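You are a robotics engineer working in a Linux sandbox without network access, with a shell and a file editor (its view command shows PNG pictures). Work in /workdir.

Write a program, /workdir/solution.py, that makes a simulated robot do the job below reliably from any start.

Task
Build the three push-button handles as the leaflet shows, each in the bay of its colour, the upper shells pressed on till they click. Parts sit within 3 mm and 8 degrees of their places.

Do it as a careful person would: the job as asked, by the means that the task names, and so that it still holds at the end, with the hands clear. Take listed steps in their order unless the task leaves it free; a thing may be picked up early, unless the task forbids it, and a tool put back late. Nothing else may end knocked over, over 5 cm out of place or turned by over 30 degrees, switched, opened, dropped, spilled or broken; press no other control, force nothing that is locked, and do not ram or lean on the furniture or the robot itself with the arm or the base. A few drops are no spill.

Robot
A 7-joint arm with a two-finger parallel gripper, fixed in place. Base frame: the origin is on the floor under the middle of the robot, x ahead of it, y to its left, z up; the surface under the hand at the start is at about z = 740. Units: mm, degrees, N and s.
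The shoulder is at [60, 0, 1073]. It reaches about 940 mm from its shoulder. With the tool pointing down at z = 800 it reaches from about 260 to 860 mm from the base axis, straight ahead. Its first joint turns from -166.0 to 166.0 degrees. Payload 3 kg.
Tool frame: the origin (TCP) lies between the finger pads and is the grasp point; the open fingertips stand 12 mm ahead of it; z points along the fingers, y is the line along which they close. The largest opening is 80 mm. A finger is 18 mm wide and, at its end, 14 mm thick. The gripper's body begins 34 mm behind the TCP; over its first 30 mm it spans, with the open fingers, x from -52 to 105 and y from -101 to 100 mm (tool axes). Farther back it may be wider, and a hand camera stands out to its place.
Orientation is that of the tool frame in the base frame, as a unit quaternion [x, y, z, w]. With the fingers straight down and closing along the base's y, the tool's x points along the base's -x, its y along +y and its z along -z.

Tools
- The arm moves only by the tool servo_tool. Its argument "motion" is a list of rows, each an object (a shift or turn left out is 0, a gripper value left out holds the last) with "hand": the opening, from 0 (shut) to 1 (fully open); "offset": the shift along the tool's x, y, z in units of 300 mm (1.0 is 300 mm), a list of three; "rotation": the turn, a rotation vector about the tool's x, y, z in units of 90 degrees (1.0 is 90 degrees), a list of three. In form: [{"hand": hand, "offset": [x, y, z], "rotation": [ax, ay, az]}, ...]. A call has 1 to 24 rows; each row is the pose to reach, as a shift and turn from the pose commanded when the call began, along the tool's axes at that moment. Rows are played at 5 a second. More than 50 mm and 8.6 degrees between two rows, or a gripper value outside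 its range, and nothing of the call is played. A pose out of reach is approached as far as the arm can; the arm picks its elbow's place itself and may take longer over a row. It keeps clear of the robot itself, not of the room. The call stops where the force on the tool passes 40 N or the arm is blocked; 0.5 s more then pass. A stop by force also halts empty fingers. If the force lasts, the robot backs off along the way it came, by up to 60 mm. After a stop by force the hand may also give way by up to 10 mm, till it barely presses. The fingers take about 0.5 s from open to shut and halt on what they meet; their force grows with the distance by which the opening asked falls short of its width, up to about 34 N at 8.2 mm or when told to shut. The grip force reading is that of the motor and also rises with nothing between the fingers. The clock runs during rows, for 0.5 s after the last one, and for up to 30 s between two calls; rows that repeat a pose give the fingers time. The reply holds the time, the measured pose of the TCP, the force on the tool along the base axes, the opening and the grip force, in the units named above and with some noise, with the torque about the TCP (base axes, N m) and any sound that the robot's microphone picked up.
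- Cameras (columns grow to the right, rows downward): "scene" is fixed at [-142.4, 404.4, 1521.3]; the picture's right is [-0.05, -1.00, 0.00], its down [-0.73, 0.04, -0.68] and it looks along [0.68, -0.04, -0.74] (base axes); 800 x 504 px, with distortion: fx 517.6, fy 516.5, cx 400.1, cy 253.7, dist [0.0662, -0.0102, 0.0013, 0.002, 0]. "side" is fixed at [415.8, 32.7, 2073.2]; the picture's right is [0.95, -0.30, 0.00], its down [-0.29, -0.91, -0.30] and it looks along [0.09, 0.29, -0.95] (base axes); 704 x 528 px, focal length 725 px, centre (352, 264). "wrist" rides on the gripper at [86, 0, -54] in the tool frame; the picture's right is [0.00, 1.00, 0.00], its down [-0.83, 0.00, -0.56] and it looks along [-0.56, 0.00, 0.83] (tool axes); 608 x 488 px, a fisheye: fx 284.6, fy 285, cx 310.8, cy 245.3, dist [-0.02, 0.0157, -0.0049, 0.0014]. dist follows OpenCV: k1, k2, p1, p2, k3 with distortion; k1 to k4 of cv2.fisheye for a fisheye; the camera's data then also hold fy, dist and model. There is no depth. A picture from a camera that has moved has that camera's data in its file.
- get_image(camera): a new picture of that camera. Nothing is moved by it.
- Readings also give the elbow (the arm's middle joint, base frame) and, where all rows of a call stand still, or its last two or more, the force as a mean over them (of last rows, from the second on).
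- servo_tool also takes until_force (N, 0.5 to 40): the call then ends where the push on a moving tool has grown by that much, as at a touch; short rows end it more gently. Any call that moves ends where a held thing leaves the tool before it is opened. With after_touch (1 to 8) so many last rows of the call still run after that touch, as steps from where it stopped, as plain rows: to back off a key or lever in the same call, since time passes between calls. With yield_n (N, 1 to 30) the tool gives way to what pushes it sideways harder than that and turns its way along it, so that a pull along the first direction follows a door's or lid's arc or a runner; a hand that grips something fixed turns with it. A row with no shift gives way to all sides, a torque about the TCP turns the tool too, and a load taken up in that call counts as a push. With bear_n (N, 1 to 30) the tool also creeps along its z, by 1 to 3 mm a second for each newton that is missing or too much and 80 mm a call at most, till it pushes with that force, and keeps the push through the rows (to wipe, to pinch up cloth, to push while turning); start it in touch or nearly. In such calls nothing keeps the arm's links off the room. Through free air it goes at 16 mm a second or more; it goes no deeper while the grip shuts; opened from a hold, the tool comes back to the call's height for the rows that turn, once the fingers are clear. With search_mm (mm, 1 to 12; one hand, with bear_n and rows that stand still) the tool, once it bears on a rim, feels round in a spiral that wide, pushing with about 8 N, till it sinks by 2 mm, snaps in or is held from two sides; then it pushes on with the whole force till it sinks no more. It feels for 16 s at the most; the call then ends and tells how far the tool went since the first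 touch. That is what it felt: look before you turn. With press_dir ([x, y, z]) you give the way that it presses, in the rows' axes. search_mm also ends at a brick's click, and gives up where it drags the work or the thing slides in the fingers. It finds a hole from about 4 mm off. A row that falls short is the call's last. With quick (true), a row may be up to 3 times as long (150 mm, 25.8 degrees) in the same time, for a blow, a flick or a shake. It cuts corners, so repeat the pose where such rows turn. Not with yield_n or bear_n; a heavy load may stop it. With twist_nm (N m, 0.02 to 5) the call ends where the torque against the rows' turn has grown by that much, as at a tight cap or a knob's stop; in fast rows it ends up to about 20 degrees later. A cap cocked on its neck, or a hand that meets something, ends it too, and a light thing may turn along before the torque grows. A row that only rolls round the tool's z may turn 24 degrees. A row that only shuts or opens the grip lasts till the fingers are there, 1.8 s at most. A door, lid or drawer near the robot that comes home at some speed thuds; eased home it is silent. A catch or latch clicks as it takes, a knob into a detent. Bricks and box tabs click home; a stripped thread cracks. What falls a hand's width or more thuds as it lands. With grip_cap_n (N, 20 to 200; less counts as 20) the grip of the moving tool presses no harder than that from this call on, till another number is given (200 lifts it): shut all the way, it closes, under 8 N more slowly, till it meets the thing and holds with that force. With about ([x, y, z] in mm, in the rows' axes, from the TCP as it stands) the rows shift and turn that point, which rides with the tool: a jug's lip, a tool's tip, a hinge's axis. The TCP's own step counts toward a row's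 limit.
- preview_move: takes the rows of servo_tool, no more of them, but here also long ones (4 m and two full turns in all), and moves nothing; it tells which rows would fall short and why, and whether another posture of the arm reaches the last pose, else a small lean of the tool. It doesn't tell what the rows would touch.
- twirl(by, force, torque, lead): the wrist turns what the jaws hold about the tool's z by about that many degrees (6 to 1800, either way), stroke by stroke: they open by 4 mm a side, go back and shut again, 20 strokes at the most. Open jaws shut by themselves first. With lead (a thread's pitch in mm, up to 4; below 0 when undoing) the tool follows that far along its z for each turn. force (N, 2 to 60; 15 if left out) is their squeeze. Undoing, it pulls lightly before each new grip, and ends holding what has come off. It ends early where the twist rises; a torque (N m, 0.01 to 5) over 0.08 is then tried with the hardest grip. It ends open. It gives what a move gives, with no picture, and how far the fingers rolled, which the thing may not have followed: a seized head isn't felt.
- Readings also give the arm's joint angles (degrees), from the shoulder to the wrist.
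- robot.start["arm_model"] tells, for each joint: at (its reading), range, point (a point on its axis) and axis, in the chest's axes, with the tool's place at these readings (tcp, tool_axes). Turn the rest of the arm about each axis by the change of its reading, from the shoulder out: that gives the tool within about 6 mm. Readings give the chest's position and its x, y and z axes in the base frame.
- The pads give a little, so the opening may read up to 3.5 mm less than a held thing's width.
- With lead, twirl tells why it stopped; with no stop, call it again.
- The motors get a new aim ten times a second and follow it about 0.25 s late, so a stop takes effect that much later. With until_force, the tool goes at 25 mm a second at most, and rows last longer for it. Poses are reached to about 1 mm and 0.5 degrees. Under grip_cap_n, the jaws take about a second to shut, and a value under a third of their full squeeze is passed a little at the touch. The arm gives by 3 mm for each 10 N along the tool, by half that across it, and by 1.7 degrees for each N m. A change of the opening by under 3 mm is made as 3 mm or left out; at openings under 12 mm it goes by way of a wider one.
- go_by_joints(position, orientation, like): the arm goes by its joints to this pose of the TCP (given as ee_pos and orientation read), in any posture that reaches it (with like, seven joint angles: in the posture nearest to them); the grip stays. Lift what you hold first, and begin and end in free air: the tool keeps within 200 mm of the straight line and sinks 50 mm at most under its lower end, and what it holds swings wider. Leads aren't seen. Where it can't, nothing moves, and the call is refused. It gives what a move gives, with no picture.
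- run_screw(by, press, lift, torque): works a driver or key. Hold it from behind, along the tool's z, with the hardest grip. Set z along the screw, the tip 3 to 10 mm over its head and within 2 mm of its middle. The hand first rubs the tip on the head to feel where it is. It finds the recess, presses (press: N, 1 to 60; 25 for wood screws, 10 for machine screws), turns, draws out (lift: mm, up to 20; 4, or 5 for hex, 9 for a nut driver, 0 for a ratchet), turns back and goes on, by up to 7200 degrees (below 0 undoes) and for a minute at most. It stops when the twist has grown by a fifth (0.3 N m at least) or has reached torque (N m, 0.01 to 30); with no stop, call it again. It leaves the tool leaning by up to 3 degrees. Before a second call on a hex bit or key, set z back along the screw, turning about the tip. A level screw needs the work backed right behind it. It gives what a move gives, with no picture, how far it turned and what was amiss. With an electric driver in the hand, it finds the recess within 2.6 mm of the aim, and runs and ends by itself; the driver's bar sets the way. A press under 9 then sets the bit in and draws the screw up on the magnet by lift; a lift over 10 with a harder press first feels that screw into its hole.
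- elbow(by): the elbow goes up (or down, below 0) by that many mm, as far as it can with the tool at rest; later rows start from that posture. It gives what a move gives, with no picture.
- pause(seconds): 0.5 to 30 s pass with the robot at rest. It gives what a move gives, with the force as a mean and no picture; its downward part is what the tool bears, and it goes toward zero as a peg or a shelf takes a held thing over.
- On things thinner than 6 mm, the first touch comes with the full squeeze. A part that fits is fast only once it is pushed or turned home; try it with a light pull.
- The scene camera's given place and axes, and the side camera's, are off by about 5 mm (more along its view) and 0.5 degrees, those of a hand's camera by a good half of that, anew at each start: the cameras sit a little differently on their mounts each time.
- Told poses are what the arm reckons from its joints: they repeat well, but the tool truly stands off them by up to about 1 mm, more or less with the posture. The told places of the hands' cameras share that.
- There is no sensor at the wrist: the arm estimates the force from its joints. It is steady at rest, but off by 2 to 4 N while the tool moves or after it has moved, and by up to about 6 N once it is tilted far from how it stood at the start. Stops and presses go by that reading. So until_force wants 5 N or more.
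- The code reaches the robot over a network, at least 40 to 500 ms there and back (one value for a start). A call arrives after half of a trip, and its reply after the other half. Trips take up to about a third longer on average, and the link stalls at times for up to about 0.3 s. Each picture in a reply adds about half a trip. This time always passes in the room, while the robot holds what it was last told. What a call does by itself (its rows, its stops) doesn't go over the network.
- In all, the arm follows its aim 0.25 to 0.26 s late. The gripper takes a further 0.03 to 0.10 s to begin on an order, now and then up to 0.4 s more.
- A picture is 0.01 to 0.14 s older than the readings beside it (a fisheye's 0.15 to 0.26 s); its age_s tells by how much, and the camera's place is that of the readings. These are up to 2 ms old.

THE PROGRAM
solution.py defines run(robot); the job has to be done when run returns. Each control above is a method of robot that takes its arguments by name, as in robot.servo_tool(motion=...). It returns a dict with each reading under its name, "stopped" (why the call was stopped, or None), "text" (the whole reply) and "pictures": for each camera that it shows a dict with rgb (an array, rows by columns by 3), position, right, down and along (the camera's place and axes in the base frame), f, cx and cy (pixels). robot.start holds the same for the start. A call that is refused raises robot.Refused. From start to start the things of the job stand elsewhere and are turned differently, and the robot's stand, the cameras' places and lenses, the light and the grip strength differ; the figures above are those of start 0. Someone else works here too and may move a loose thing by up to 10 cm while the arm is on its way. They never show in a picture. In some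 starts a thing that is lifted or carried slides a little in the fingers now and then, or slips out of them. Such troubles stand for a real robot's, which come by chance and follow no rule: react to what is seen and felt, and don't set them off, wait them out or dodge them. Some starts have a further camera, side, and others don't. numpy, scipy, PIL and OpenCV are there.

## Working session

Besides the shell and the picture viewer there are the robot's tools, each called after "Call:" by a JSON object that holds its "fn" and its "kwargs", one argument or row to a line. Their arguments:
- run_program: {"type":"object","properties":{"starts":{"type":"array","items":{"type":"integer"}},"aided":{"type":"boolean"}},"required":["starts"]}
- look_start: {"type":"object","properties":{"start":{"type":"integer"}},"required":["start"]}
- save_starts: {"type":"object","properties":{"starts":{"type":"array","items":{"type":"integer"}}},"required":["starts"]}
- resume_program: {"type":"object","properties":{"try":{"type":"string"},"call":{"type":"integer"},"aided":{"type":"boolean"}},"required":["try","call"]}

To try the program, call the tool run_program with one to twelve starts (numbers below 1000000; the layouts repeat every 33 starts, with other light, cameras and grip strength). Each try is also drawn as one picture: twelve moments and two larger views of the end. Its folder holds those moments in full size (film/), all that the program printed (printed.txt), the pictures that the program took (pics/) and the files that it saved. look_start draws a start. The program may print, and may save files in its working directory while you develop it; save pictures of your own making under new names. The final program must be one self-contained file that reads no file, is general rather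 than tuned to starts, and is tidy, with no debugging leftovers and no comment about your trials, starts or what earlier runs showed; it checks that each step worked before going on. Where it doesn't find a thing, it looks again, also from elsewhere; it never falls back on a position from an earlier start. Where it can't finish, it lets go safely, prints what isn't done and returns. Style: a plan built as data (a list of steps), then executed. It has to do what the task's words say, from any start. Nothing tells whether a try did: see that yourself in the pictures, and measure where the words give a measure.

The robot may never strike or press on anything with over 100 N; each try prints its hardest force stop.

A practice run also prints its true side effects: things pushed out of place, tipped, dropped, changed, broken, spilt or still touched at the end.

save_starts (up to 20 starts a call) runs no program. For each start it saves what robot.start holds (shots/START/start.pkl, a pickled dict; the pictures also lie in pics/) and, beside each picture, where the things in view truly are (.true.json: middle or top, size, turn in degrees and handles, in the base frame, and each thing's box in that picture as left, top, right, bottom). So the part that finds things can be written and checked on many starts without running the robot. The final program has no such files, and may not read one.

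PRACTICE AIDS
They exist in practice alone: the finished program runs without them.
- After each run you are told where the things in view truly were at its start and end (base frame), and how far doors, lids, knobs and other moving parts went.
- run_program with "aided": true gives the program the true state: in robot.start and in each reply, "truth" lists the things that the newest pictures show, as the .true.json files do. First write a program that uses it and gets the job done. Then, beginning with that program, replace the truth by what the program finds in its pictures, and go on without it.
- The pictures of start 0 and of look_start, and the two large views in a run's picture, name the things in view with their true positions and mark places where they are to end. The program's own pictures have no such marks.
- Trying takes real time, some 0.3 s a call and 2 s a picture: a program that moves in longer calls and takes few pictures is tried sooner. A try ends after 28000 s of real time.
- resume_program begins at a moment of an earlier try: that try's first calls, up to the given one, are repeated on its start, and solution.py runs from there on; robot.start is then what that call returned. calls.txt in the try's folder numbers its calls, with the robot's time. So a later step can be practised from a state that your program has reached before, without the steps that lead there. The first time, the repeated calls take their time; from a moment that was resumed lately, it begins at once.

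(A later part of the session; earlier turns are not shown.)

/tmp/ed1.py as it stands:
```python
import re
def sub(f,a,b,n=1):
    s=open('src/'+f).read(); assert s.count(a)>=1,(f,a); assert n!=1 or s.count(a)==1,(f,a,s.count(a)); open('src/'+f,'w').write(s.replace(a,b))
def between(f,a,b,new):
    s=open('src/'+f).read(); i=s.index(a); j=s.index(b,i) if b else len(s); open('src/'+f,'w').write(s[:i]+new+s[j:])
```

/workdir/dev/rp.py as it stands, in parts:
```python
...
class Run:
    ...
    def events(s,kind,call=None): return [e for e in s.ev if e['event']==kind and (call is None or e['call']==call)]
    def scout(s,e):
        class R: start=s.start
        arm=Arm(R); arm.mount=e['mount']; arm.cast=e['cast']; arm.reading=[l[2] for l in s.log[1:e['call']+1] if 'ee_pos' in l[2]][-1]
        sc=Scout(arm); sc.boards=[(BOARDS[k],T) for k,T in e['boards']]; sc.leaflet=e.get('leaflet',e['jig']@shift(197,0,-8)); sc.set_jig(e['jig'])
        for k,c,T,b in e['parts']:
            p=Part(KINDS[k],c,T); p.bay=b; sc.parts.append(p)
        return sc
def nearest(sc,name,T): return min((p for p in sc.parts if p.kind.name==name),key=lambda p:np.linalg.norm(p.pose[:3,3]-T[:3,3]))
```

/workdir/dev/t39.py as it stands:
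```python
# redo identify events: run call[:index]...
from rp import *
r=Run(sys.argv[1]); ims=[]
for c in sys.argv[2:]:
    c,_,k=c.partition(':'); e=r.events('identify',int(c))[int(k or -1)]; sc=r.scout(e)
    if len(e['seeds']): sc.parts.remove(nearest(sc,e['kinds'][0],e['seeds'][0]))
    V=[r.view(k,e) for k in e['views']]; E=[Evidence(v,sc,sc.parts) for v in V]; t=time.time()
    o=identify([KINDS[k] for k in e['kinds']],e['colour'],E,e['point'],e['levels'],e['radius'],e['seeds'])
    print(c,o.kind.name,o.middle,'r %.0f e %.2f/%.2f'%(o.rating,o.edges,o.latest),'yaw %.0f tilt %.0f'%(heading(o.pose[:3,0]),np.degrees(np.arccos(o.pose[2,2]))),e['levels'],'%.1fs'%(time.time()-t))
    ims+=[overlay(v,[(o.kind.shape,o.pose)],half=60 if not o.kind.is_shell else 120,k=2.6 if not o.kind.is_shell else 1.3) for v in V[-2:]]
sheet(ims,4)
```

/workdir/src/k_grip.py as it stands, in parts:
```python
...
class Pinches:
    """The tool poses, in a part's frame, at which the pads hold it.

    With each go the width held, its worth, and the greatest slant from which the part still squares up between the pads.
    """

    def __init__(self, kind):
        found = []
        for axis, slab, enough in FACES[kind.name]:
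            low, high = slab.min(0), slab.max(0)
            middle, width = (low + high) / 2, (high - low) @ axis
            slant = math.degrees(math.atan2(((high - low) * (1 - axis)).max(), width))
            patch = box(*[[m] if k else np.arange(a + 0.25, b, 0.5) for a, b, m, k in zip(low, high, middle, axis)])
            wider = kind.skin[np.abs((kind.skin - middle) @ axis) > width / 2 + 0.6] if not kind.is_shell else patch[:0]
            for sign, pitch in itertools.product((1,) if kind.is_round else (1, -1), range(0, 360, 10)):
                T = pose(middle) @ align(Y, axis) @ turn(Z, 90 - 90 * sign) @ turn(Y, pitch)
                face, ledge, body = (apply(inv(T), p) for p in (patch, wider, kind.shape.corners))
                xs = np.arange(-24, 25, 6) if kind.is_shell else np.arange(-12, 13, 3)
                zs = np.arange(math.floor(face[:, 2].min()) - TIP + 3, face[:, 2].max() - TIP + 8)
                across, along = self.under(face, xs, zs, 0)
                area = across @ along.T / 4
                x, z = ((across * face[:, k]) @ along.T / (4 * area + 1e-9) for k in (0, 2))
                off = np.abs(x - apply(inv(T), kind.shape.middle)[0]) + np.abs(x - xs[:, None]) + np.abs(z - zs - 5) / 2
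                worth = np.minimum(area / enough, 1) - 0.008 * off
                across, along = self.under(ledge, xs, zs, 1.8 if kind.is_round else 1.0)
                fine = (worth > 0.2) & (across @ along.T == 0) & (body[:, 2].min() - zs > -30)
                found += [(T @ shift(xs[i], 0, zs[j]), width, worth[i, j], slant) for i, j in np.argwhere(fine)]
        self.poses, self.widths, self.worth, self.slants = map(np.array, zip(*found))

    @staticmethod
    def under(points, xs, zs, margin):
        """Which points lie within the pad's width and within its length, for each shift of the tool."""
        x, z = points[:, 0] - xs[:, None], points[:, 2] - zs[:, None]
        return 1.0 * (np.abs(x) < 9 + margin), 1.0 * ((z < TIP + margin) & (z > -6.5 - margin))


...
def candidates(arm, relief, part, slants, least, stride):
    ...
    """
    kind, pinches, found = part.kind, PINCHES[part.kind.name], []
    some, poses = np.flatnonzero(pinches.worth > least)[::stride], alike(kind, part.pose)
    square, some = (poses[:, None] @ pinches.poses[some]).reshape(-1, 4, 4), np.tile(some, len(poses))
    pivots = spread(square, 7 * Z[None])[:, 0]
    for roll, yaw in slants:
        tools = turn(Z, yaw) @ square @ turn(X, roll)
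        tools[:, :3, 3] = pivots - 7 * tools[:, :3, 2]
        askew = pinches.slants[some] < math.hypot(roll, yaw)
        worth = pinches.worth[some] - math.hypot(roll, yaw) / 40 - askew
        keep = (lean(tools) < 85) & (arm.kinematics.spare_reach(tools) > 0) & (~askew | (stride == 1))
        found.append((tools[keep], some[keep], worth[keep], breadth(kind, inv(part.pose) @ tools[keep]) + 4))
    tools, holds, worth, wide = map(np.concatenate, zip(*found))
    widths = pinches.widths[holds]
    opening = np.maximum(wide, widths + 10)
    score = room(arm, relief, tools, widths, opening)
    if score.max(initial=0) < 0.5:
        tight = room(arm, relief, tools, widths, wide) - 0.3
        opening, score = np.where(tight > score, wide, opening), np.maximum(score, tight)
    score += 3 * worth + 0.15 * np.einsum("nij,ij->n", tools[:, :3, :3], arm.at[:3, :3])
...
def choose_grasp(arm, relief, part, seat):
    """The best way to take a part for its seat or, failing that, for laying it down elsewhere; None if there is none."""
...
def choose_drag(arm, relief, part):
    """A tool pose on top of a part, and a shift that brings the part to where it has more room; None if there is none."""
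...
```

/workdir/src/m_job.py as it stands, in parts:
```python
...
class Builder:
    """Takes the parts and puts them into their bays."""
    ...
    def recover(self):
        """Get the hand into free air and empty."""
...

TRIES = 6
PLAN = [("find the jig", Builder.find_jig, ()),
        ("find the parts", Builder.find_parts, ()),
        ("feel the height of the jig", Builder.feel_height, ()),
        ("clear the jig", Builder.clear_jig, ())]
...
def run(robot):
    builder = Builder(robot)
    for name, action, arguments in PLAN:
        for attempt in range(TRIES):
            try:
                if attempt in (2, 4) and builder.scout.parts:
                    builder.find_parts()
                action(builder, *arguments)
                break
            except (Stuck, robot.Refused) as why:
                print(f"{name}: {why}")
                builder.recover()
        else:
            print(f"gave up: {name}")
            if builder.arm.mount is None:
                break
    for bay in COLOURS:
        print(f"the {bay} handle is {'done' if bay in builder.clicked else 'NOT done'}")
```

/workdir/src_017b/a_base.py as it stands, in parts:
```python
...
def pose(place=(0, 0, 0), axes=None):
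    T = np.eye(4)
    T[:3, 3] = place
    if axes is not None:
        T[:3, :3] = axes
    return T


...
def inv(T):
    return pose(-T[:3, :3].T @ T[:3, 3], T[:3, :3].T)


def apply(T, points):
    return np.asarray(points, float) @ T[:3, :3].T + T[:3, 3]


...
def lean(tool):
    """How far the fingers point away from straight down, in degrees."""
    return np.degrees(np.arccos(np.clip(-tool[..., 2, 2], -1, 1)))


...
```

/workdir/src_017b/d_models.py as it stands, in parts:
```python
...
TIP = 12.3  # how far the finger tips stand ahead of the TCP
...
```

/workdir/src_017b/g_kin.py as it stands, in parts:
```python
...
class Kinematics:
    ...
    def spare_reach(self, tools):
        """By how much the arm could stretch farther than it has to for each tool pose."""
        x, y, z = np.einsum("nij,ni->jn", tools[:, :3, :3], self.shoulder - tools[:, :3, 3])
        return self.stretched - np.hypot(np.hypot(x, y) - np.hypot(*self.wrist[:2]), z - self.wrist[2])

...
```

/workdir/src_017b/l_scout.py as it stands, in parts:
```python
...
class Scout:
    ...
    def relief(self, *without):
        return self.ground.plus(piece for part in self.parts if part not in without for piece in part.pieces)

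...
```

```bash
cd /workdir/dev; export OMP_NUM_THREADS=1 OPENBLAS_NUM_THREADS=1; python3 t39.py 018_start21 101 127 243 269; python3 - <<'EOF'
from rp import *
r=Run('018_start21')
for c in list(range(103,108))+[131,132,247,248]:
    l=r.log[c]; print(c,l[0],l[2]['ee_pos'],l[2]['wrist_force'],l[2]['finger_gap'],l[2].get('gripper_force'),l[2].get('heard'),l[2]['stopped'])
EOF
grep -E "(lower|upper) tilt (1[2-9]|[2-9][0-9])" /tmp/all.txt | cut -c1-120
```

```text
101 upper [589.42  24.84 756.64] r 1873 e 0.62/0.56 yaw 127 tilt 0 [np.float64(740.5233646793633), np.float64(748.5233646793633)] 1.5s
127 upper [589.17  24.76 757.64] r 1780 e 0.74/0.66 yaw 127 tilt 3 [np.float64(740.5233646793633), np.float64(748.5233646793633)] 0.8s
243 upper [589.21  24.83 762.2 ] r 1669 e 0.74/0.58 yaw 127 tilt 9 [np.float64(740.5233646793633), np.float64(748.5233646793633)] 0.7s
269 upper [564.66   4.14 762.63] r 1752 e 0.82/0.79 yaw 180 tilt 23 [np.float64(740.5233646793633)] 0.6s
103 servo_tool [589.6, 24.6, 774.8] [-0.9, -1.2, 0.5] 43.8 0.1 None None
104 servo_tool [589.0, 24.6, 762.8] [-1.3, -1.8, 2.6] 43.8 0.1 None None
105 servo_tool [589.4, 25.0, 763.5] [-1.7, -1.5, 5.1] 33.1 42.3 None None
106 servo_tool [588.7, 24.1, 799.5] [-1.1, -0.4, 1.1] 0.0 31.5 None stopped in row 3: the held thing left the tool; the commanded pose is now the measured one
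107 servo_tool [589.1, 24.1, 829.5] [0.9, -0.8, 0.0] 0.0 31.3 None None
131 servo_tool [589.2, 24.4, 764.0] [0.4, -0.3, 2.0] 32.8 43.5 None None
132 servo_tool [588.8, 24.4, 800.0] [0.8, -0.3, -0.1] 0.0 30.2 None stopped in row 4: the held thing left the tool; the commanded pose is now the measured one
247 servo_tool [589.2, 24.5, 767.3] [1.2, 0.6, 2.0] 33.1 43.2 None None
248 servo_tool [588.7, 23.3, 803.1] [-0.5, 0.1, 0.3] 0.0 30.9 None stopped in row 4: the held thing left the tool; the commanded pose is now the measured one
/014_start12 116 lower tilt 26 y [ 0.04 -0.98 -0.2 ] tip [ 7.  1. 10.] w 34.0 gap 33.4 33.4 []
/014_start22 148 upper tilt 18 y [0.   0.98 0.21] tip [0. 1. 0.] w 34.0 gap 33.2 33.2 []
/014_start25 1102 upper tilt 18 y [-0. -1. -0.] tip [11. -0.  5.] w 34.0 gap 32.9 32.9 []
/014_start25 1178 upper tilt 15 y [ 0. -1. -0.] tip [ 1. -0. -0.] w 34.0 gap 33.1 33.1 []
/016_start10 599 upper tilt 14 y [-0.  1. -0.] tip [-18.   1.   0.] w 34.0 gap 32.9 32.9 []
/016_start10 632 upper tilt 16 y [-0.  1.  0.] tip [-18.   0.   1.] w 34.0 gap 33.0 33.0 []
/016_start25 634 upper tilt 16 y [0. 1. 0.] tip [1. 0. 1.] w 34.0 gap 33.1 33.1 []
s/016_start5 133 upper tilt 18 y [-0.47  0.87  0.17] tip [18.  1.  1.] w 34.0 gap 36.6 35.9 []
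s/016_start5 641 upper tilt 21 y [0.   0.98 0.21] tip [-0.  1. -1.] w 34.0 gap 33.1 33.1 []
s/016_start9 160 lower tilt 30 y [-0.26  0.88 -0.39] tip [ 6. -2.  7.] w 34.0 gap 11.1 56.0 ['[162] STUCK the fingers di
s/017_start1 173 lower tilt 14 y [0.   1.   0.01] tip [1. 0. 6.] w 34.0 gap 33.0 33.0 []
/017_start11 1378 upper tilt 21 y [-0.29  0.94 -0.19] tip [ 6. -1.  4.] w 34.0 gap 33.3 33.3 []
/017_start14 141 lower tilt 15 y [-0. -1. -0.] tip [-0. -0.  4.] w 34.0 gap 33.2 33.2 []
s/017_start2 181 lower tilt 12 y [0.76 0.63 0.12] tip [1. 0. 7.] w 34.0 gap 69.4 69.4 []
s/017_start3 639 upper tilt 12 y [0. 1. 0.] tip [ 0. -1.  0.] w 34.0 gap 32.8 32.8 []
s/017_start6 1073 upper tilt 180 y [ 0.  1. -0.] tip [12.  0.  7.] w 34.0 gap 33.0 33.0 []
s/017_start6 1092 upper tilt 180 y [ 0.  1. -0.] tip [12.  0.  8.] w 34.0 gap 33.3 33.3 []
s/017_start8 150 lower tilt 17 y [-0. -1. -0.] tip [ 0. -0.  8.] w 34.0 gap 33.1 33.1 []
s/017_start8 539 upper tilt 21 y [ 0.   -0.98  0.21] tip [-0. -0. -1.] w 34.0 gap 33.1 33.1 []
s/017_start8 617 upper tilt 22 y [-0.07  0.98 -0.19] tip [ 6. -1.  4.] w 34.0 gap 33.1 33.1 []
/018_start17 494 upper tilt 21 y [ 0.26  0.95 -0.2 ] tip [-6. -1.  3.] w 34.0 gap 33.1 33.1 []
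/018_start18 174 lower tilt 27 y [ 0.   -0.98  0.21] tip [ 6. -1.  7.] w 34.0 gap 33.1 33.1 []
/018_start19 127 lower tilt 25 y [ 0.   -0.91  0.41] tip [-18.  -3.   8.] w 34.0 gap 33.0 0.0 ['[128]     servo_tool sto
/018_start19 153 lower tilt 25 y [ 0.01 -0.91  0.41] tip [-18.  -2.   9.] w 34.0 gap 10.3 44.0 ['[155] STUCK the fingers
/018_start21 273 upper tilt 23 y [-0. -1.  0.] tip [ 0. -0. -1.] w 34.0 gap 33.1 33.1 []
/018_start21 408 lower tilt 29 y [ 0.07 -0.91 -0.41] tip [19.  2.  8.] w 34.0 gap 32.8 32.8 []
/018_start23 149 lower tilt 24 y [-0.25  0.95 -0.2 ] tip [-1. -1.  8.] w 34.0 gap 1.8 53.0 ['[151] STUCK the fingers did
/018_start27 522 upper tilt 19 y [-0.   -0.98  0.21] tip [-18.  -1.   1.] w 34.0 gap 33.2 33.2 []
```

View /workdir/v/a.png

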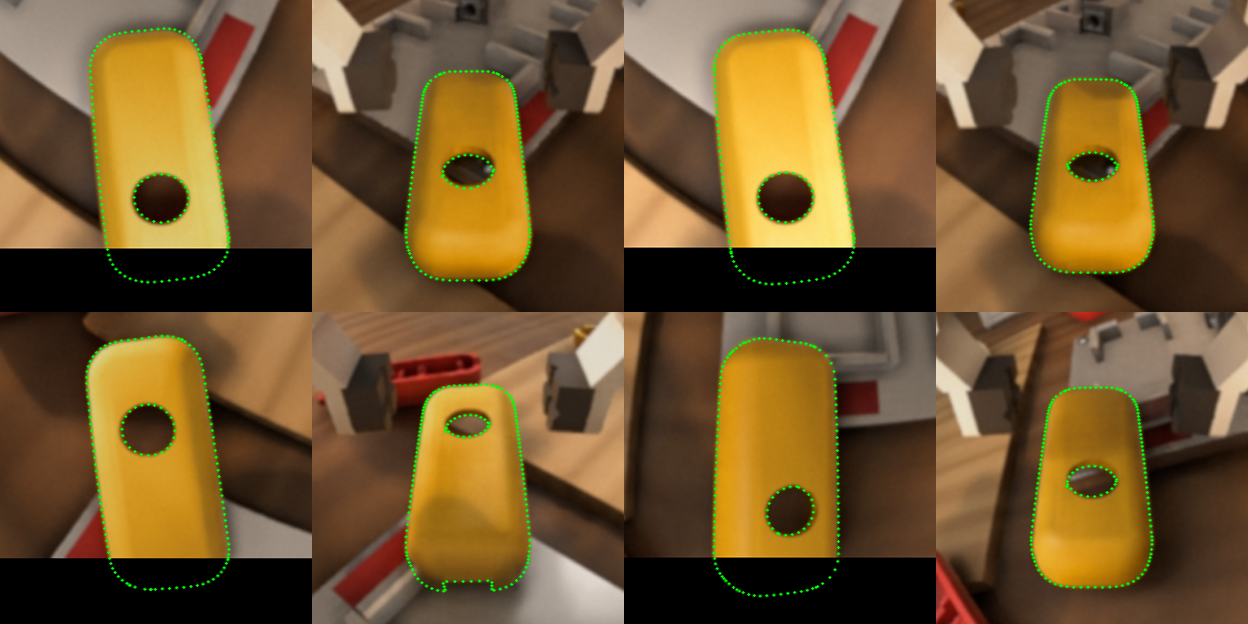

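```bash
cd /workdir; export OMP_NUM_THREADS=1 OPENBLAS_NUM_THREADS=1; cat > /tmp/e2.py <<'EOF'
exec(open('/tmp/ed1.py').read())
sub('k_grip.py','''    With each go the width held, its worth, and the greatest slant from which the part still squares up between the pads.
''','''    With each go the width held, its worth, and the size of the box between the two faces.
''')
sub('k_grip.py','''            slant = math.degrees(math.atan2(((high - low) * (1 - axis)).max(), width))
''','')
sub('k_grip.py','width, worth[i, j], slant)','width, worth[i, j], high - low)')
sub('k_grip.py','self.poses, self.widths, self.worth, self.slants =','self.poses, self.widths, self.worth, self.sizes =')
sub('k_grip.py','''        askew = pinches.slants[some] < math.hypot(roll, yaw)
        worth = pinches.worth[some] - math.hypot(roll, yaw) / 40 - askew
        keep = (lean(tools) < 85) & (arm.kinematics.spare_reach(tools) > 0) & (~askew | (stride == 1))
''','''        askew = pinches.askew(some, np.einsum("nji,nj->ni", square[:, :3, :3], tools[:, :3, 1]))
        worth = pinches.worth[some] - math.hypot(roll, yaw) / 40 - askew
        keep = (lean(tools) < 85) & (arm.kinematics.spare_reach(tools) > 0)
        keep &= ~askew | (stride == 1 and not kind.is_shell)
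''')
sub('k_grip.py','''    @staticmethod
    def under(''','''    def askew(self, some, closing):
        """Whether fingers that close along these directions, in the pinches' own frames, turn the part off its faces."""
        slant = np.abs(np.einsum("nij,nj->ni", self.poses[some, :3, :3], closing))
        return (slant * self.widths[some, None] > 1.05 * self.sizes[some] * np.abs(closing[:, 1:2])).any(1)

    @staticmethod
    def under(''')
EOF
python3 /tmp/e2.py; cat > dev/t52.py <<'EOF'
from rp import *
for a in sys.argv[1:]:
    n,c=a.split(':'); r=Run(n); e=[g for g in r.events('grasp') if g['call']<int(c)][-1]
    sc=r.scout(e); part=nearest(sc,e['part'][0],e['part'][2]); t=time.time(); g=choose_grasp(sc.arm,sc.relief(part),part,e['seat'])
    print(a,part.kind.name,'tilt %.0f'%np.degrees(np.arccos(part.pose[2,2])),'%.1fs'%(time.time()-t),g and 'direct %s firm %s w %.0f open %.0f lean %.0f y %s tip %s'%(g.direct,g.firm,g.width,g.opening,lean(g.tool),(inv(part.pose)@g.tool)[:3,1],apply(g.hold,(0,0,TIP))))
    w=choose_drag(sc.arm,sc.relief(part),part); print('    drag',w and (round(lean(w[0])),w[1],apply(inv(part.pose)@w[0],(0,0,TIP))))
EOF
cd dev; python3 t52.py 018_start19:127 018_start19:153 016_start9:160 018_start21:408 018_start23:149 018_start18:174 014_start12:116 017_start11:229 017_start2:181 017_start4:585 017_start8:617 017_start3:292
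```

```text
018_start19:127 lower tilt 25 0.9s None
    drag (0, array([50.,  0.,  0.]), array([ 3.42,  5.14, 18.38]))
018_start19:153 lower tilt 25 0.8s None
    drag (0, array([30.,  0.,  0.]), array([ 3.4 ,  5.05, 18.37]))
016_start9:160 lower tilt 30 0.2s direct False firm False w 34 open 44 lean 18 y [ 0.   -0.98  0.21] tip [18.   -0.    9.25]
    drag (0, array([-28.19, -10.26,   0.  ]), array([ 3.63,  7.26, 19.92]))
018_start21:408 lower tilt 29 0.8s None
    drag (0, array([75.,  0.,  0.]), array([ 3.47, -6.91, 19.79]))
018_start23:149 lower tilt 24 0.3s direct False firm False w 34 open 53 lean 12 y [-0.25  0.95 -0.19] tip [0.   0.   7.25]
    drag (0, array([-50.,   0.,   0.]), array([ 3.52,  4.85, 18.31]))
018_start18:174 lower tilt 27 0.2s direct False firm False w 34 open 44 lean 15 y [-0.   -0.98  0.21] tip [ 6.   -0.    7.25]
    drag (0, array([-28.19, -10.26,   0.  ]), array([ 3.42,  5.62, 18.43]))
014_start12:116 lower tilt 26 0.3s direct False firm False w 34 open 44 lean 17 y [ 0.04 -0.98 -0.2 ] tip [ 6.43 -0.    9.34]
    drag (0, array([-22.98, -19.28,   0.  ]), array([ 3.43, -5.15, 18.13]))
017_start11:229 lower tilt 0 0.4s direct False firm False w 34 open 79 lean 10 y [-0.79  0.62  0.  ] tip [0.69 0.   7.31]
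    drag (0, array([-13.02, -73.86,   0.  ]), array([ 3.5,  0. , 15. ]))
017_start2:181 lower tilt 12 0.5s direct False firm False w 34 open 77 lean 10 y [0.77 0.63 0.13] tip [0.69 0.   7.31]
    drag (15, array([-22.98, -19.28,   0.  ]), array([-1.01,  5.68, 16.35]))
017_start4:585 upper tilt 0 0.6s direct False firm False w 34 open 78 lean 0 y [ 0.79 -0.62  0.  ] tip [-0.    0.   -0.25]
    drag (0, array([-5.21, 29.54,  0.  ]), array([-0.,  0., 15.]))
017_start8:617 upper tilt 22 0.1s direct False firm False w 34 open 46 lean 22 y [-0.07  0.98 -0.2 ] tip [6.32 0.   3.58]
    drag (0, array([-30.,   0.,   0.]), array([-0.01,  4.56, 17.32]))
017_start3:292 socket tilt 6 4.9s direct False firm False w 36 open 46 lean 40 y [ 0.8  -0.58  0.14] tip [-0.    5.88  2.32]
    drag None
```

```bash
cd /workdir; cat > /tmp/e3.py <<'EOF'
exec(open('/tmp/ed1.py').read())
sub('m_job.py','TRIES = 6\n','TRIES, PATIENCE = 10, 45  # tries for one step; mishaps in all, after which each step gets one try\n')
sub('m_job.py','''    builder = Builder(robot)
    for name, action, arguments in PLAN:
        for attempt in range(TRIES):
            try:
                if attempt in (2, 4) and builder.scout.parts:
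''','''    builder, mishaps = Builder(robot), 0
    for name, action, arguments in PLAN:
        for attempt in range(TRIES if mishaps < PATIENCE else 1):
            try:
                if attempt % 3 == 2 and builder.scout.parts:
''')
sub('m_job.py','''                print(f"{name}: {why}")
                builder.recover()
''','''                print(f"{name}: {why}")
                mishaps += 1
                builder.recover()
''')
EOF
python3 /tmp/e3.py; dev/build.sh dev/trace.py
```

```text
2369 solution.py
```

Call:
{"fn": "run_program", "kwargs": {
  "starts": [19,29,30,31,32,35,37,39,44,59],
  "aided": true
}}

```text
start 19: the program ran to its end; ended at 1272 s after 731 calls; force stops 0; side effects: none; picture: runs/019_start19/film.png
truly, at the start (base frame, mm): red lower shell middle [679.0, -15.0, 751.0], turned 90.0 degrees; metal shaft socket middle [630.0, -120.0, 756.0], turned 141.0 degrees; white catch middle [653.0, -191.0, 757.0], turned 152.0 degrees; black push button middle [739.0, -269.0, 759.0], turned 85.0 degrees; yellow lower shell middle [534.0, -196.0, 747.0], turned -59.0 degrees; metal shaft socket middle [559.0, -48.0, 748.0], turned -150.0 degrees; white catch middle [732.0, -172.0, 749.0], turned 105.0 degrees; black push button middle [713.0, -112.0, 750.0], turned 124.0 degrees; teal lower shell middle [625.0, 68.0, 756.0], turned 79.0 degrees; metal shaft socket middle [492.0, -276.0, 748.0], turned 93.0 degrees; white catch middle [669.0, -240.0, 749.0], turned 5.0 degrees; black push button middle [550.0, -473.0, 750.0], turned 89.0 degrees; red upper shell middle [627.0, 173.0, 758.0], turned 33.0 degrees; yellow upper shell middle [725.0, 96.0, 758.0], turned 51.0 degrees; teal upper shell middle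 [433.0, -33.0, 749.0], turned 43.0 degrees; silver top cap middle [585.0, 265.0, 763.0], turned -90.0 degrees
truly, at the end (base frame, mm): red lower shell middle [644.0, -63.0, 755.0], turned -90.0 degrees; metal shaft socket middle [620.0, -125.0, 763.0], turned -90.0 degrees; white catch middle [649.0, -63.0, 760.0], turned -90.0 degrees; black push button middle [652.0, -63.0, 772.0], turned -147.0 degrees; yellow lower shell middle [644.0, -125.0, 755.0], turned -90.0 degrees; metal shaft socket middle [619.0, -62.0, 763.0], turned -90.0 degrees; white catch middle [650.0, -125.0, 760.0], turned -89.0 degrees; black push button middle [653.0, -125.0, 772.0], turned 125.0 degrees; teal lower shell middle [644.0, -187.0, 755.0], turned -90.0 degrees; metal shaft socket middle [620.0, -187.0, 763.0], turned -90.0 degrees; white catch middle [650.0, -187.0, 760.0], turned -90.0 degrees; black push button middle [652.0, -187.0, 772.0], turned 164.0 degrees; red upper shell middle [640.0, -63.0, 769.0], turned -90.0 degrees; yellow upper shell middle [640.0, -125.0, 769.0], turned -90.0 degrees; teal upper shell middle [640.0, -187.0, 769.0], turned -90.0 degrees; shell board middle [651.0, 94.0, 744.0], turned -89.0 degrees
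clear the jig: the fingers did not close on the part as planned
fit the button in the red bay: the part is not where it was expected
fit the button in the yellow bay: the part is not where it was expected
the red handle is done
the yellow handle is done
the teal handle is done

start 29: the program ran to its end; ended at 987 s after 645 calls; force stops 0; side effects: none; picture: runs/019_start29/film.png
truly, at the start (base frame, mm): red lower shell middle [8.0, 559.0, 756.0], turned 132.0 degrees; metal shaft socket middle [135.0, 554.0, 748.0], turned 20.0 degrees; white catch middle [271.0, 798.0, 749.0], turned -33.0 degrees; black push button middle [450.0, 741.0, 750.0], turned 122.0 degrees; yellow lower shell middle [-131.0, 582.0, 756.0], turned -112.0 degrees; metal shaft socket middle [342.0, 755.0, 757.0], turned 94.0 degrees; white catch middle [285.0, 618.0, 758.0], turned 45.0 degrees; black push button middle [374.0, 660.0, 759.0], turned 103.0 degrees; teal lower shell middle [189.0, 751.0, 747.0], turned -155.0 degrees; metal shaft socket middle [450.0, 564.0, 748.0], turned -174.0 degrees; white catch middle [133.0, 632.0, 757.0], turned 167.0 degrees; black push button middle [253.0, 515.0, 750.0], turned -8.0 degrees; red upper shell middle [68.0, 723.0, 753.0], turned 32.0 degrees; yellow upper shell middle [-52.0, 685.0, 758.0], turned 10.0 degrees; teal upper shell middle [-138.0, 732.0, 756.0], turned -125.0 degrees; silver top cap middle [-265.0, 585.0, 763.0], turned 0.0 degrees
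truly, at the end (base frame, mm): red lower shell middle [63.0, 644.0, 755.0], turned 0.0 degrees; metal shaft socket middle [63.0, 620.0, 763.0], turned 2.0 degrees; white catch middle [125.0, 649.0, 760.0], turned 1.0 degrees; black push button middle [188.0, 652.0, 772.0], turned 169.0 degrees; yellow lower shell middle [125.0, 643.0, 755.0], turned 0.0 degrees; metal shaft socket middle [124.0, 619.0, 763.0], turned 1.0 degrees; white catch middle [188.0, 649.0, 760.0], turned 0.0 degrees; black push button middle [63.0, 652.0, 772.0], turned 101.0 degrees; teal lower shell middle [187.0, 644.0, 755.0], turned 0.0 degrees; metal shaft socket middle [188.0, 620.0, 763.0], turned -1.0 degrees; white catch middle [63.0, 650.0, 760.0], turned 0.0 degrees; black push button middle [125.0, 652.0, 772.0], turned -9.0 degrees; red upper shell middle [63.0, 640.0, 769.0], turned 0.0 degrees; yellow upper shell middle [125.0, 640.0, 769.0], turned 0.0 degrees; teal upper shell middle [187.0, 640.0, 769.0], turned 0.0 degrees; button board middle [340.0, 650.0, 749.0], turned 0.0 degrees
clear the jig: the part is not where it was expected
the red handle is done
the yellow handle is done
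the teal handle is done

start 30: the program ran to its end; ended at 846 s after 588 calls; force stops 0; side effects: none; picture: runs/019_start30/film.png
truly, at the start (base frame, mm): red lower shell middle [639.0, 155.0, 756.0], turned -89.0 degrees; metal shaft socket middle [513.0, -203.0, 748.0], turned 157.0 degrees; white catch middle [689.0, -179.0, 758.0], turned 151.0 degrees; black push button middle [727.0, 80.0, 750.0], turned -152.0 degrees; yellow lower shell middle [567.0, 26.0, 753.0], turned -25.0 degrees; metal shaft socket middle [776.0, -274.0, 748.0], turned 8.0 degrees; white catch middle [741.0, 23.0, 749.0], turned 132.0 degrees; black push button middle [645.0, -133.0, 750.0], turned -105.0 degrees; teal lower shell middle [810.0, 248.0, 747.0], turned -175.0 degrees; metal shaft socket middle [644.0, -77.0, 760.0], turned -60.0 degrees; white catch middle [691.0, -396.0, 749.0], turned -179.0 degrees; black push button middle [750.0, -337.0, 750.0], turned -137.0 degrees; red upper shell middle [757.0, -52.0, 749.0], turned -16.0 degrees; yellow upper shell middle [472.0, -34.0, 749.0], turned -160.0 degrees; teal upper shell middle [478.0, 98.0, 749.0], turned -169.0 degrees; button board middle [650.0, -240.0, 749.0], turned -90.0 degrees
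truly, at the end (base frame, mm): red lower shell middle [644.0, 37.0, 755.0], turned -90.0 degrees; metal shaft socket middle [620.0, -25.0, 763.0], turned -89.0 degrees; white catch middle [649.0, 36.0, 760.0], turned -90.0 degrees; black push button middle [652.0, 37.0, 772.0], turned -145.0 degrees; yellow lower shell middle [644.0, -25.0, 755.0], turned -90.0 degrees; metal shaft socket middle [619.0, 36.0, 763.0], turned -90.0 degrees; white catch middle [649.0, -25.0, 760.0], turned -90.0 degrees; black push button middle [652.0, -25.0, 772.0], turned -114.0 degrees; teal lower shell middle [644.0, -87.0, 755.0], turned -90.0 degrees; metal shaft socket middle [619.0, -87.0, 763.0], turned -91.0 degrees; white catch middle [649.0, -87.0, 760.0], turned -90.0 degrees; black push button middle [652.0, -87.0, 772.0], turned -99.0 degrees; red upper shell middle [640.0, 37.0, 769.0], turned -90.0 degrees; yellow upper shell middle [640.0, -25.0, 769.0], turned -90.0 degrees; teal upper shell middle [640.0, -87.0, 769.0], turned -90.0 degrees; shell board middle [650.0, 190.0, 744.0], turned -90.0 degrees
the red handle is done
the yellow handle is done
the teal handle is done

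start 31: the program ran to its end; ended at 903 s after 638 calls; force stops 0; side effects: none; picture: runs/019_start31/film.png
truly, at the start (base frame, mm): red lower shell middle [483.0, -163.0, 747.0], turned -153.0 degrees; metal shaft socket middle [627.0, -145.0, 756.0], turned 63.0 degrees; white catch middle [634.0, -200.0, 755.0], turned 33.0 degrees; black push button middle [707.0, -43.0, 750.0], turned -85.0 degrees; yellow lower shell middle [690.0, 133.0, 756.0], turned -117.0 degrees; metal shaft socket middle [787.0, -271.0, 748.0], turned 153.0 degrees; white catch middle [788.0, -185.0, 749.0], turned 5.0 degrees; black push button middle [516.0, -387.0, 750.0], turned 180.0 degrees; teal lower shell middle [515.0, -58.0, 747.0], turned -118.0 degrees; metal shaft socket middle [692.0, -197.0, 748.0], turned 177.0 degrees; white catch middle [415.0, -244.0, 749.0], turned -154.0 degrees; black push button middle [690.0, -397.0, 750.0], turned 50.0 degrees; red upper shell middle [708.0, 212.0, 758.0], turned 104.0 degrees; yellow upper shell middle [501.0, 88.0, 758.0], turned 141.0 degrees; teal upper shell middle [779.0, -31.0, 749.0], turned 21.0 degrees; silver top cap middle [585.0, 315.0, 763.0], turned -90.0 degrees
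truly, at the end (base frame, mm): red lower shell middle [644.0, -13.0, 755.0], turned -90.0 degrees; metal shaft socket middle [619.0, -138.0, 763.0], turned -90.0 degrees; white catch middle [650.0, -13.0, 760.0], turned -90.0 degrees; black push button middle [652.0, -13.0, 772.0], turned -84.0 degrees; yellow lower shell middle [644.0, -75.0, 755.0], turned -90.0 degrees; metal shaft socket middle [619.0, -75.0, 763.0], turned -91.0 degrees; white catch middle [650.0, -75.0, 760.0], turned -90.0 degrees; black push button middle [652.0, -137.0, 772.0], turned -138.0 degrees; teal lower shell middle [644.0, -137.0, 755.0], turned -90.0 degrees; metal shaft socket middle [620.0, -13.0, 763.0], turned -179.0 degrees; white catch middle [649.0, -137.0, 760.0], turned -91.0 degrees; black push button middle [653.0, -74.0, 772.0], turned 107.0 degrees; red upper shell middle [640.0, -13.0, 769.0], turned -90.0 degrees; yellow upper shell middle [640.0, -75.0, 769.0], turned -90.0 degrees; teal upper shell middle [640.0, -137.0, 769.0], turned -90.0 degrees; button board middle [650.0, -290.0, 749.0], turned -90.0 degrees
fit the catch in the yellow bay: the part slipped out of the fingers
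the red handle is done
the yellow handle is done
the teal handle is done

start 32: the program ran to its end; ended at 1189 s after 645 calls; force stops 0; side effects: none; picture: runs/019_start32/film.png
truly, at the start (base frame, mm): red lower shell middle [675.0, 171.0, 756.0], turned 166.0 degrees; metal shaft socket middle [608.0, -327.0, 752.0], turned 16.0 degrees; white catch middle [501.0, -47.0, 749.0], turned -97.0 degrees; black push button middle [809.0, -102.0, 750.0], turned 115.0 degrees; yellow lower shell middle [563.0, 154.0, 756.0], turned -101.0 degrees; metal shaft socket middle [706.0, 29.0, 753.0], turned 58.0 degrees; white catch middle [875.0, -291.0, 749.0], turned -41.0 degrees; black push button middle [756.0, -25.0, 750.0], turned -90.0 degrees; teal lower shell middle [577.0, 221.0, 756.0], turned -102.0 degrees; metal shaft socket middle [670.0, -289.0, 757.0], turned -44.0 degrees; white catch middle [724.0, -69.0, 749.0], turned -104.0 degrees; black push button middle [715.0, -382.0, 750.0], turned -173.0 degrees; red upper shell middle [752.0, 279.0, 753.0], turned 80.0 degrees; yellow upper shell middle [458.0, 60.0, 749.0], turned 72.0 degrees; teal upper shell middle [785.0, 25.0, 749.0], turned -90.0 degrees; button board middle [647.0, -239.0, 749.0], turned -105.0 degrees
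truly, at the end (base frame, mm): red lower shell middle [644.0, 37.0, 755.0], turned -90.0 degrees; metal shaft socket middle [619.0, -86.0, 763.0], turned -89.0 degrees; white catch middle [650.0, 36.0, 760.0], turned -90.0 degrees; black push button middle [652.0, -25.0, 772.0], turned 113.0 degrees; yellow lower shell middle [644.0, -25.0, 755.0], turned -90.0 degrees; metal shaft socket middle [620.0, -24.0, 763.0], turned -89.0 degrees; white catch middle [649.0, -87.0, 760.0], turned -90.0 degrees; black push button middle [652.0, 36.0, 772.0], turned -95.0 degrees; teal lower shell middle [644.0, -87.0, 755.0], turned -90.0 degrees; metal shaft socket middle [619.0, 36.0, 763.0], turned -91.0 degrees; white catch middle [650.0, -24.0, 760.0], turned -90.0 degrees; black push button middle [652.0, -87.0, 772.0], turned -85.0 degrees; red upper shell middle [640.0, 37.0, 769.0], turned -90.0 degrees; yellow upper shell middle [640.0, -25.0, 769.0], turned -90.0 degrees; teal upper shell middle [640.0, -87.0, 769.0], turned -90.0 degrees; button board middle [647.0, -239.0, 749.0], turned -105.0 degrees
fit the lower in the yellow bay: the part slipped out of the fingers
the red handle is done
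the yellow handle is done
the teal handle is done

start 35: the program crashed; ended at 5270 s after 3179 calls; force stops 7, the hardest at 40 N; side effects: none; picture: runs/019_start35/film.png
truly, at the start (base frame, mm): red lower shell middle [551.0, 639.0, 753.0], turned 36.0 degrees; metal shaft socket middle [712.0, 476.0, 748.0], turned 118.0 degrees; white catch middle [503.0, 132.0, 749.0], turned 116.0 degrees; black push button middle [814.0, 192.0, 750.0], turned 45.0 degrees; yellow lower shell middle [297.0, 583.0, 756.0], turned 114.0 degrees; metal shaft socket middle [851.0, 251.0, 748.0], turned -59.0 degrees; white catch middle [679.0, 345.0, 758.0], turned 77.0 degrees; black push button middle [615.0, 353.0, 748.0], turned -141.0 degrees; teal lower shell middle [493.0, 579.0, 756.0], turned 71.0 degrees; metal shaft socket middle [767.0, 137.0, 748.0], turned -148.0 degrees; white catch middle [671.0, 209.0, 758.0], turned 148.0 degrees; black push button middle [824.0, 369.0, 750.0], turned 127.0 degrees; red upper shell middle [496.0, 296.0, 749.0], turned -164.0 degrees; yellow upper shell middle [640.0, 520.0, 749.0], turned -97.0 degrees; teal upper shell middle [262.0, 455.0, 749.0], turned -38.0 degrees; silver top cap middle [226.0, 672.0, 763.0], turned -45.0 degrees
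truly, at the end (base frame, mm): red lower shell middle [604.0, 637.0, 747.0], turned 44.0 degrees; metal shaft socket middle [712.0, 476.0, 748.0], turned 118.0 degrees; white catch middle [503.0, 132.0, 749.0], turned 116.0 degrees; black push button middle [814.0, 192.0, 750.0], turned 45.0 degrees; yellow lower shell middle [543.0, 437.0, 755.0], turned -45.0 degrees; metal shaft socket middle [851.0, 251.0, 748.0], turned -59.0 degrees; white catch middle [679.0, 345.0, 758.0], turned 77.0 degrees; black push button middle [536.0, 198.0, 750.0], turned -131.0 degrees; teal lower shell middle [588.0, 394.0, 755.0], turned -45.0 degrees; metal shaft socket middle [767.0, 137.0, 748.0], turned -148.0 degrees; white catch middle [671.0, 209.0, 758.0], turned 148.0 degrees; black push button middle [824.0, 369.0, 750.0], turned 127.0 degrees; red upper shell middle [496.0, 296.0, 749.0], turned -164.0 degrees; yellow upper shell middle [640.0, 520.0, 749.0], turned -97.0 degrees; teal upper shell middle [262.0, 455.0, 749.0], turned -38.0 degrees; shell board middle [418.0, 580.0, 744.0], turned -50.0 degrees
fit the lower in the red bay: the part is not where it was expected
fit the lower in the red bay: the part could not be brought to lie so that it can be put in
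fit the lower in the red bay: the part could not be brought to lie so that it can be put in
fit the lower in the red bay: the part could not be brought to lie so that it can be put in
fit the lower in the red bay: the part could not be brought to lie so that it can be put in
fit the lower in the red bay: the part could not be brought to lie so that it can be put in
fit the lower in the red bay: the part is not where it was expected
fit the lower in the red bay: the part could not be brought to lie so that it can be put in
fit the lower in the red bay: the part could not be brought to lie so that it can be put in
fit the lower in the red bay: the part could not be brought to lie so that it can be put in
gave up: fit the lower in the red bay
fit the socket in the red bay: the part could not be brought to lie so that it can be put in
fit the socket in the red bay: the part is not where it was expected
fit the socket in the red bay: the part could not be brought to lie so that it can be put in
fit the socket in the red bay: the part is not where it was expected
fit the socket in the red bay: the part could not be brought to lie so that it can be put in
Traceback (most recent call last):
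  File "solution.py", line 2356, in go
    try: return action(*a)
                ~~~~~~^^^^
  File "solution.py", line 2178, in fit
    self.fit(earlier, bay)
    ~~~~~~~~^^^^^^^^^^^^^^
  File "solution.py", line 2200, in fit
    raise Stuck("the part could not be brought to lie so that it can be put in")
<run_path>.Stuck: the part could not be brought to lie so that it can be put in

During handling of the above exception, another exception occurred:

Traceback (most recent call last):
  File "solution.py", line 2365, in run
    try: _run(_Spy(robot))
         ~~~~^^^^^^^^^^^^^
  File "solution.py", line 2267, in run
    action(builder, *arguments)
    ~~~~~~^^^^^^^^^^^^^^^^^^^^^
  File "solution.py", line 2359, in go
    if len(_N)>16: raise RuntimeError('too many')
                   ^^^^^^^^^^^^^^^^^^^^^^^^^^^^^^
RuntimeError: too many

start 37: the program ran to its end; ended at 987 s after 693 calls; force stops 0; side effects: none; picture: runs/019_start37/film.png
truly, at the start (base frame, mm): red lower shell middle [514.0, 38.0, 753.0], turned 71.0 degrees; metal shaft socket middle [526.0, -417.0, 748.0], turned 154.0 degrees; white catch middle [717.0, -166.0, 751.0], turned -63.0 degrees; black push button middle [614.0, -126.0, 758.0], turned 165.0 degrees; yellow lower shell middle [601.0, 99.0, 756.0], turned -18.0 degrees; metal shaft socket middle [572.0, -251.0, 753.0], turned -29.0 degrees; white catch middle [656.0, -187.0, 757.0], turned 164.0 degrees; black push button middle [554.0, -484.0, 750.0], turned -143.0 degrees; teal lower shell middle [682.0, 7.0, 756.0], turned -21.0 degrees; metal shaft socket middle [574.0, -433.0, 748.0], turned -81.0 degrees; white catch middle [749.0, -226.0, 749.0], turned 173.0 degrees; black push button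 middle [648.0, -271.0, 759.0], turned 174.0 degrees; red upper shell middle [786.0, -151.0, 749.0], turned 9.0 degrees; yellow upper shell middle [495.0, -146.0, 749.0], turned -159.0 degrees; teal upper shell middle [468.0, 154.0, 749.0], turned -131.0 degrees; silver top cap middle [585.0, 265.0, 763.0], turned -90.0 degrees
truly, at the end (base frame, mm): red lower shell middle [644.0, -63.0, 755.0], turned -90.0 degrees; metal shaft socket middle [620.0, -187.0, 763.0], turned -90.0 degrees; white catch middle [649.0, -125.0, 760.0], turned -91.0 degrees; black push button middle [653.0, -125.0, 772.0], turned -95.0 degrees; yellow lower shell middle [644.0, -125.0, 755.0], turned -90.0 degrees; metal shaft socket middle [619.0, -63.0, 763.0], turned -90.0 degrees; white catch middle [650.0, -63.0, 760.0], turned -90.0 degrees; black push button middle [652.0, -187.0, 772.0], turned -55.0 degrees; teal lower shell middle [644.0, -187.0, 755.0], turned -90.0 degrees; metal shaft socket middle [619.0, -125.0, 763.0], turned -90.0 degrees; white catch middle [650.0, -188.0, 760.0], turned -90.0 degrees; black push button middle [653.0, -63.0, 772.0], turned 172.0 degrees; red upper shell middle [640.0, -63.0, 769.0], turned -90.0 degrees; yellow upper shell middle [640.0, -125.0, 769.0], turned -90.0 degrees; teal upper shell middle [640.0, -187.0, 769.0], turned -90.0 degrees; shell board middle [643.0, 85.0, 744.0], turned -88.0 degrees
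fit the button in the red bay: the part slipped out of the fingers
the red handle is done
the yellow handle is done
the teal handle is done

start 39: the program ran to its end; ended at 1194 s after 691 calls; force stops 0; side effects: none; picture: runs/019_start39/film.png
truly, at the start (base frame, mm): red lower shell middle [611.0, 90.0, 756.0], turned 84.0 degrees; metal shaft socket middle [734.0, -14.0, 748.0], turned -135.0 degrees; white catch middle [772.0, -329.0, 749.0], turned -9.0 degrees; black push button middle [622.0, -68.0, 758.0], turned -89.0 degrees; yellow lower shell middle [615.0, 222.0, 756.0], turned 126.0 degrees; metal shaft socket middle [740.0, -107.0, 748.0], turned 95.0 degrees; white catch middle [624.0, -21.0, 757.0], turned -101.0 degrees; black push button middle [586.0, -189.0, 750.0], turned 8.0 degrees; teal lower shell middle [498.0, 179.0, 753.0], turned 126.0 degrees; metal shaft socket middle [583.0, -376.0, 757.0], turned 171.0 degrees; white catch middle [643.0, -146.0, 757.0], turned -53.0 degrees; black push button middle [652.0, -310.0, 759.0], turned 61.0 degrees; red upper shell middle [705.0, 121.0, 758.0], turned 6.0 degrees; yellow upper shell middle [509.0, -95.0, 749.0], turned -74.0 degrees; teal upper shell middle [881.0, 127.0, 749.0], turned 171.0 degrees; shell board middle [626.0, 143.0, 744.0], turned -89.0 degrees
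truly, at the end (base frame, mm): red lower shell middle [644.0, -13.0, 755.0], turned -90.0 degrees; metal shaft socket middle [619.0, -75.0, 763.0], turned -90.0 degrees; white catch middle [650.0, -13.0, 760.0], turned -90.0 degrees; black push button middle [652.0, -137.0, 772.0], turned -71.0 degrees; yellow lower shell middle [644.0, -75.0, 755.0], turned -90.0 degrees; metal shaft socket middle [619.0, -14.0, 763.0], turned -90.0 degrees; white catch middle [650.0, -75.0, 760.0], turned -92.0 degrees; black push button middle [652.0, -13.0, 772.0], turned 8.0 degrees; teal lower shell middle [644.0, -137.0, 755.0], turned -90.0 degrees; metal shaft socket middle [621.0, -138.0, 763.0], turned -90.0 degrees; white catch middle [649.0, -137.0, 760.0], turned -90.0 degrees; black push button middle [653.0, -75.0, 772.0], turned 61.0 degrees; red upper shell middle [640.0, -13.0, 769.0], turned -90.0 degrees; yellow upper shell middle [640.0, -75.0, 769.0], turned -90.0 degrees; teal upper shell middle [640.0, -137.0, 769.0], turned -90.0 degrees; shell board middle [626.0, 143.0, 744.0], turned -89.0 degrees
fit the button in the yellow bay: the part is not where it was expected
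the red handle is done
the yellow handle is done
the teal handle is done

start 44: the program ran to its end; ended at 1182 s after 708 calls; force stops 0; side effects: none; picture: runs/019_start44/film.png
truly, at the start (base frame, mm): red lower shell middle [599.0, 104.0, 756.0], turned 118.0 degrees; metal shaft socket middle [509.0, -428.0, 748.0], turned -56.0 degrees; white catch middle [480.0, -52.0, 749.0], turned -22.0 degrees; black push button middle [798.0, -383.0, 750.0], turned 119.0 degrees; yellow lower shell middle [778.0, -91.0, 747.0], turned -167.0 degrees; metal shaft socket middle [660.0, -161.0, 763.0], turned 128.0 degrees; white catch middle [622.0, -307.0, 758.0], turned -48.0 degrees; black push button middle [682.0, -463.0, 750.0], turned -170.0 degrees; teal lower shell middle [794.0, 22.0, 747.0], turned -176.0 degrees; metal shaft socket middle [612.0, -438.0, 753.0], turned -176.0 degrees; white catch middle [743.0, -187.0, 749.0], turned 16.0 degrees; black push button middle [557.0, -44.0, 750.0], turned 16.0 degrees; red upper shell middle [549.0, -160.0, 751.0], turned 114.0 degrees; yellow upper shell middle [640.0, -65.0, 757.0], turned -180.0 degrees; teal upper shell middle [647.0, 185.0, 753.0], turned 96.0 degrees; silver top cap middle [585.0, 265.0, 763.0], turned -90.0 degrees
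truly, at the end (base frame, mm): red lower shell middle [644.0, -63.0, 755.0], turned -90.0 degrees; metal shaft socket middle [620.0, -125.0, 763.0], turned -90.0 degrees; white catch middle [649.0, -125.0, 760.0], turned -90.0 degrees; black push button middle [653.0, -126.0, 772.0], turned 133.0 degrees; yellow lower shell middle [644.0, -125.0, 755.0], turned -90.0 degrees; metal shaft socket middle [620.0, -63.0, 763.0], turned -89.0 degrees; white catch middle [650.0, -187.0, 760.0], turned -90.0 degrees; black push button middle [653.0, -187.0, 772.0], turned -94.0 degrees; teal lower shell middle [644.0, -187.0, 755.0], turned -90.0 degrees; metal shaft socket middle [620.0, -187.0, 763.0], turned -90.0 degrees; white catch middle [650.0, -63.0, 760.0], turned -90.0 degrees; black push button middle [653.0, -63.0, 772.0], turned -168.0 degrees; red upper shell middle [640.0, -63.0, 769.0], turned -90.0 degrees; yellow upper shell middle [640.0, -125.0, 769.0], turned -90.0 degrees; teal upper shell middle [640.0, -187.0, 769.0], turned -90.0 degrees; shell board middle [650.0, 90.0, 744.0], turned -90.0 degrees
fit the lower in the teal bay: the part is not where it was expected
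the red handle is done
the yellow handle is done
the teal handle is done

start 59: the program ran to its end; ended at 1025 s after 689 calls; force stops 0; side effects: none; picture: runs/019_start59/film.png
truly, at the start (base frame, mm): red lower shell middle [374.0, 566.0, 756.0], turned -24.0 degrees; metal shaft socket middle [812.0, 230.0, 755.0], turned 58.0 degrees; white catch middle [892.0, 246.0, 749.0], turned 176.0 degrees; black push button middle [524.0, 307.0, 749.0], turned 134.0 degrees; yellow lower shell middle [653.0, 476.0, 747.0], turned 158.0 degrees; metal shaft socket middle [798.0, 364.0, 753.0], turned 4.0 degrees; white catch middle [664.0, 157.0, 748.0], turned 63.0 degrees; black push button middle [472.0, 286.0, 750.0], turned -156.0 degrees; teal lower shell middle [534.0, 249.0, 747.0], turned -15.0 degrees; metal shaft socket middle [661.0, 390.0, 760.0], turned -50.0 degrees; white catch middle [692.0, 424.0, 749.0], turned 133.0 degrees; black push button middle [685.0, 107.0, 750.0], turned 168.0 degrees; red upper shell middle [465.0, 383.0, 751.0], turned 80.0 degrees; yellow upper shell middle [535.0, 629.0, 758.0], turned 85.0 degrees; teal upper shell middle [506.0, 738.0, 752.0], turned -54.0 degrees; button board middle [735.0, 262.0, 749.0], turned -44.0 degrees
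truly, at the end (base frame, mm): red lower shell middle [535.0, 446.0, 755.0], turned -45.0 degrees; metal shaft socket middle [606.0, 341.0, 763.0], turned -45.0 degrees; white catch middle [627.0, 362.0, 760.0], turned -45.0 degrees; black push button middle [541.0, 452.0, 772.0], turned -169.0 degrees; yellow lower shell middle [579.0, 402.0, 755.0], turned -45.0 degrees; metal shaft socket middle [562.0, 385.0, 763.0], turned -44.0 degrees; white catch middle [583.0, 406.0, 760.0], turned -45.0 degrees; black push button middle [585.0, 408.0, 772.0], turned -137.0 degrees; teal lower shell middle [623.0, 358.0, 755.0], turned -45.0 degrees; metal shaft socket middle [519.0, 429.0, 763.0], turned -45.0 degrees; white catch middle [539.0, 450.0, 760.0], turned -45.0 degrees; black push button middle [629.0, 365.0, 772.0], turned -170.0 degrees; red upper shell middle [533.0, 443.0, 769.0], turned -45.0 degrees; yellow upper shell middle [576.0, 400.0, 769.0], turned -45.0 degrees; teal upper shell middle [621.0, 356.0, 769.0], turned -45.0 degrees; button board middle [735.0, 262.0, 749.0], turned -44.0 degrees
fit the catch in the red bay: the part is not where it was expected
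the red handle is done
the yellow handle is done
the teal handle is done
```

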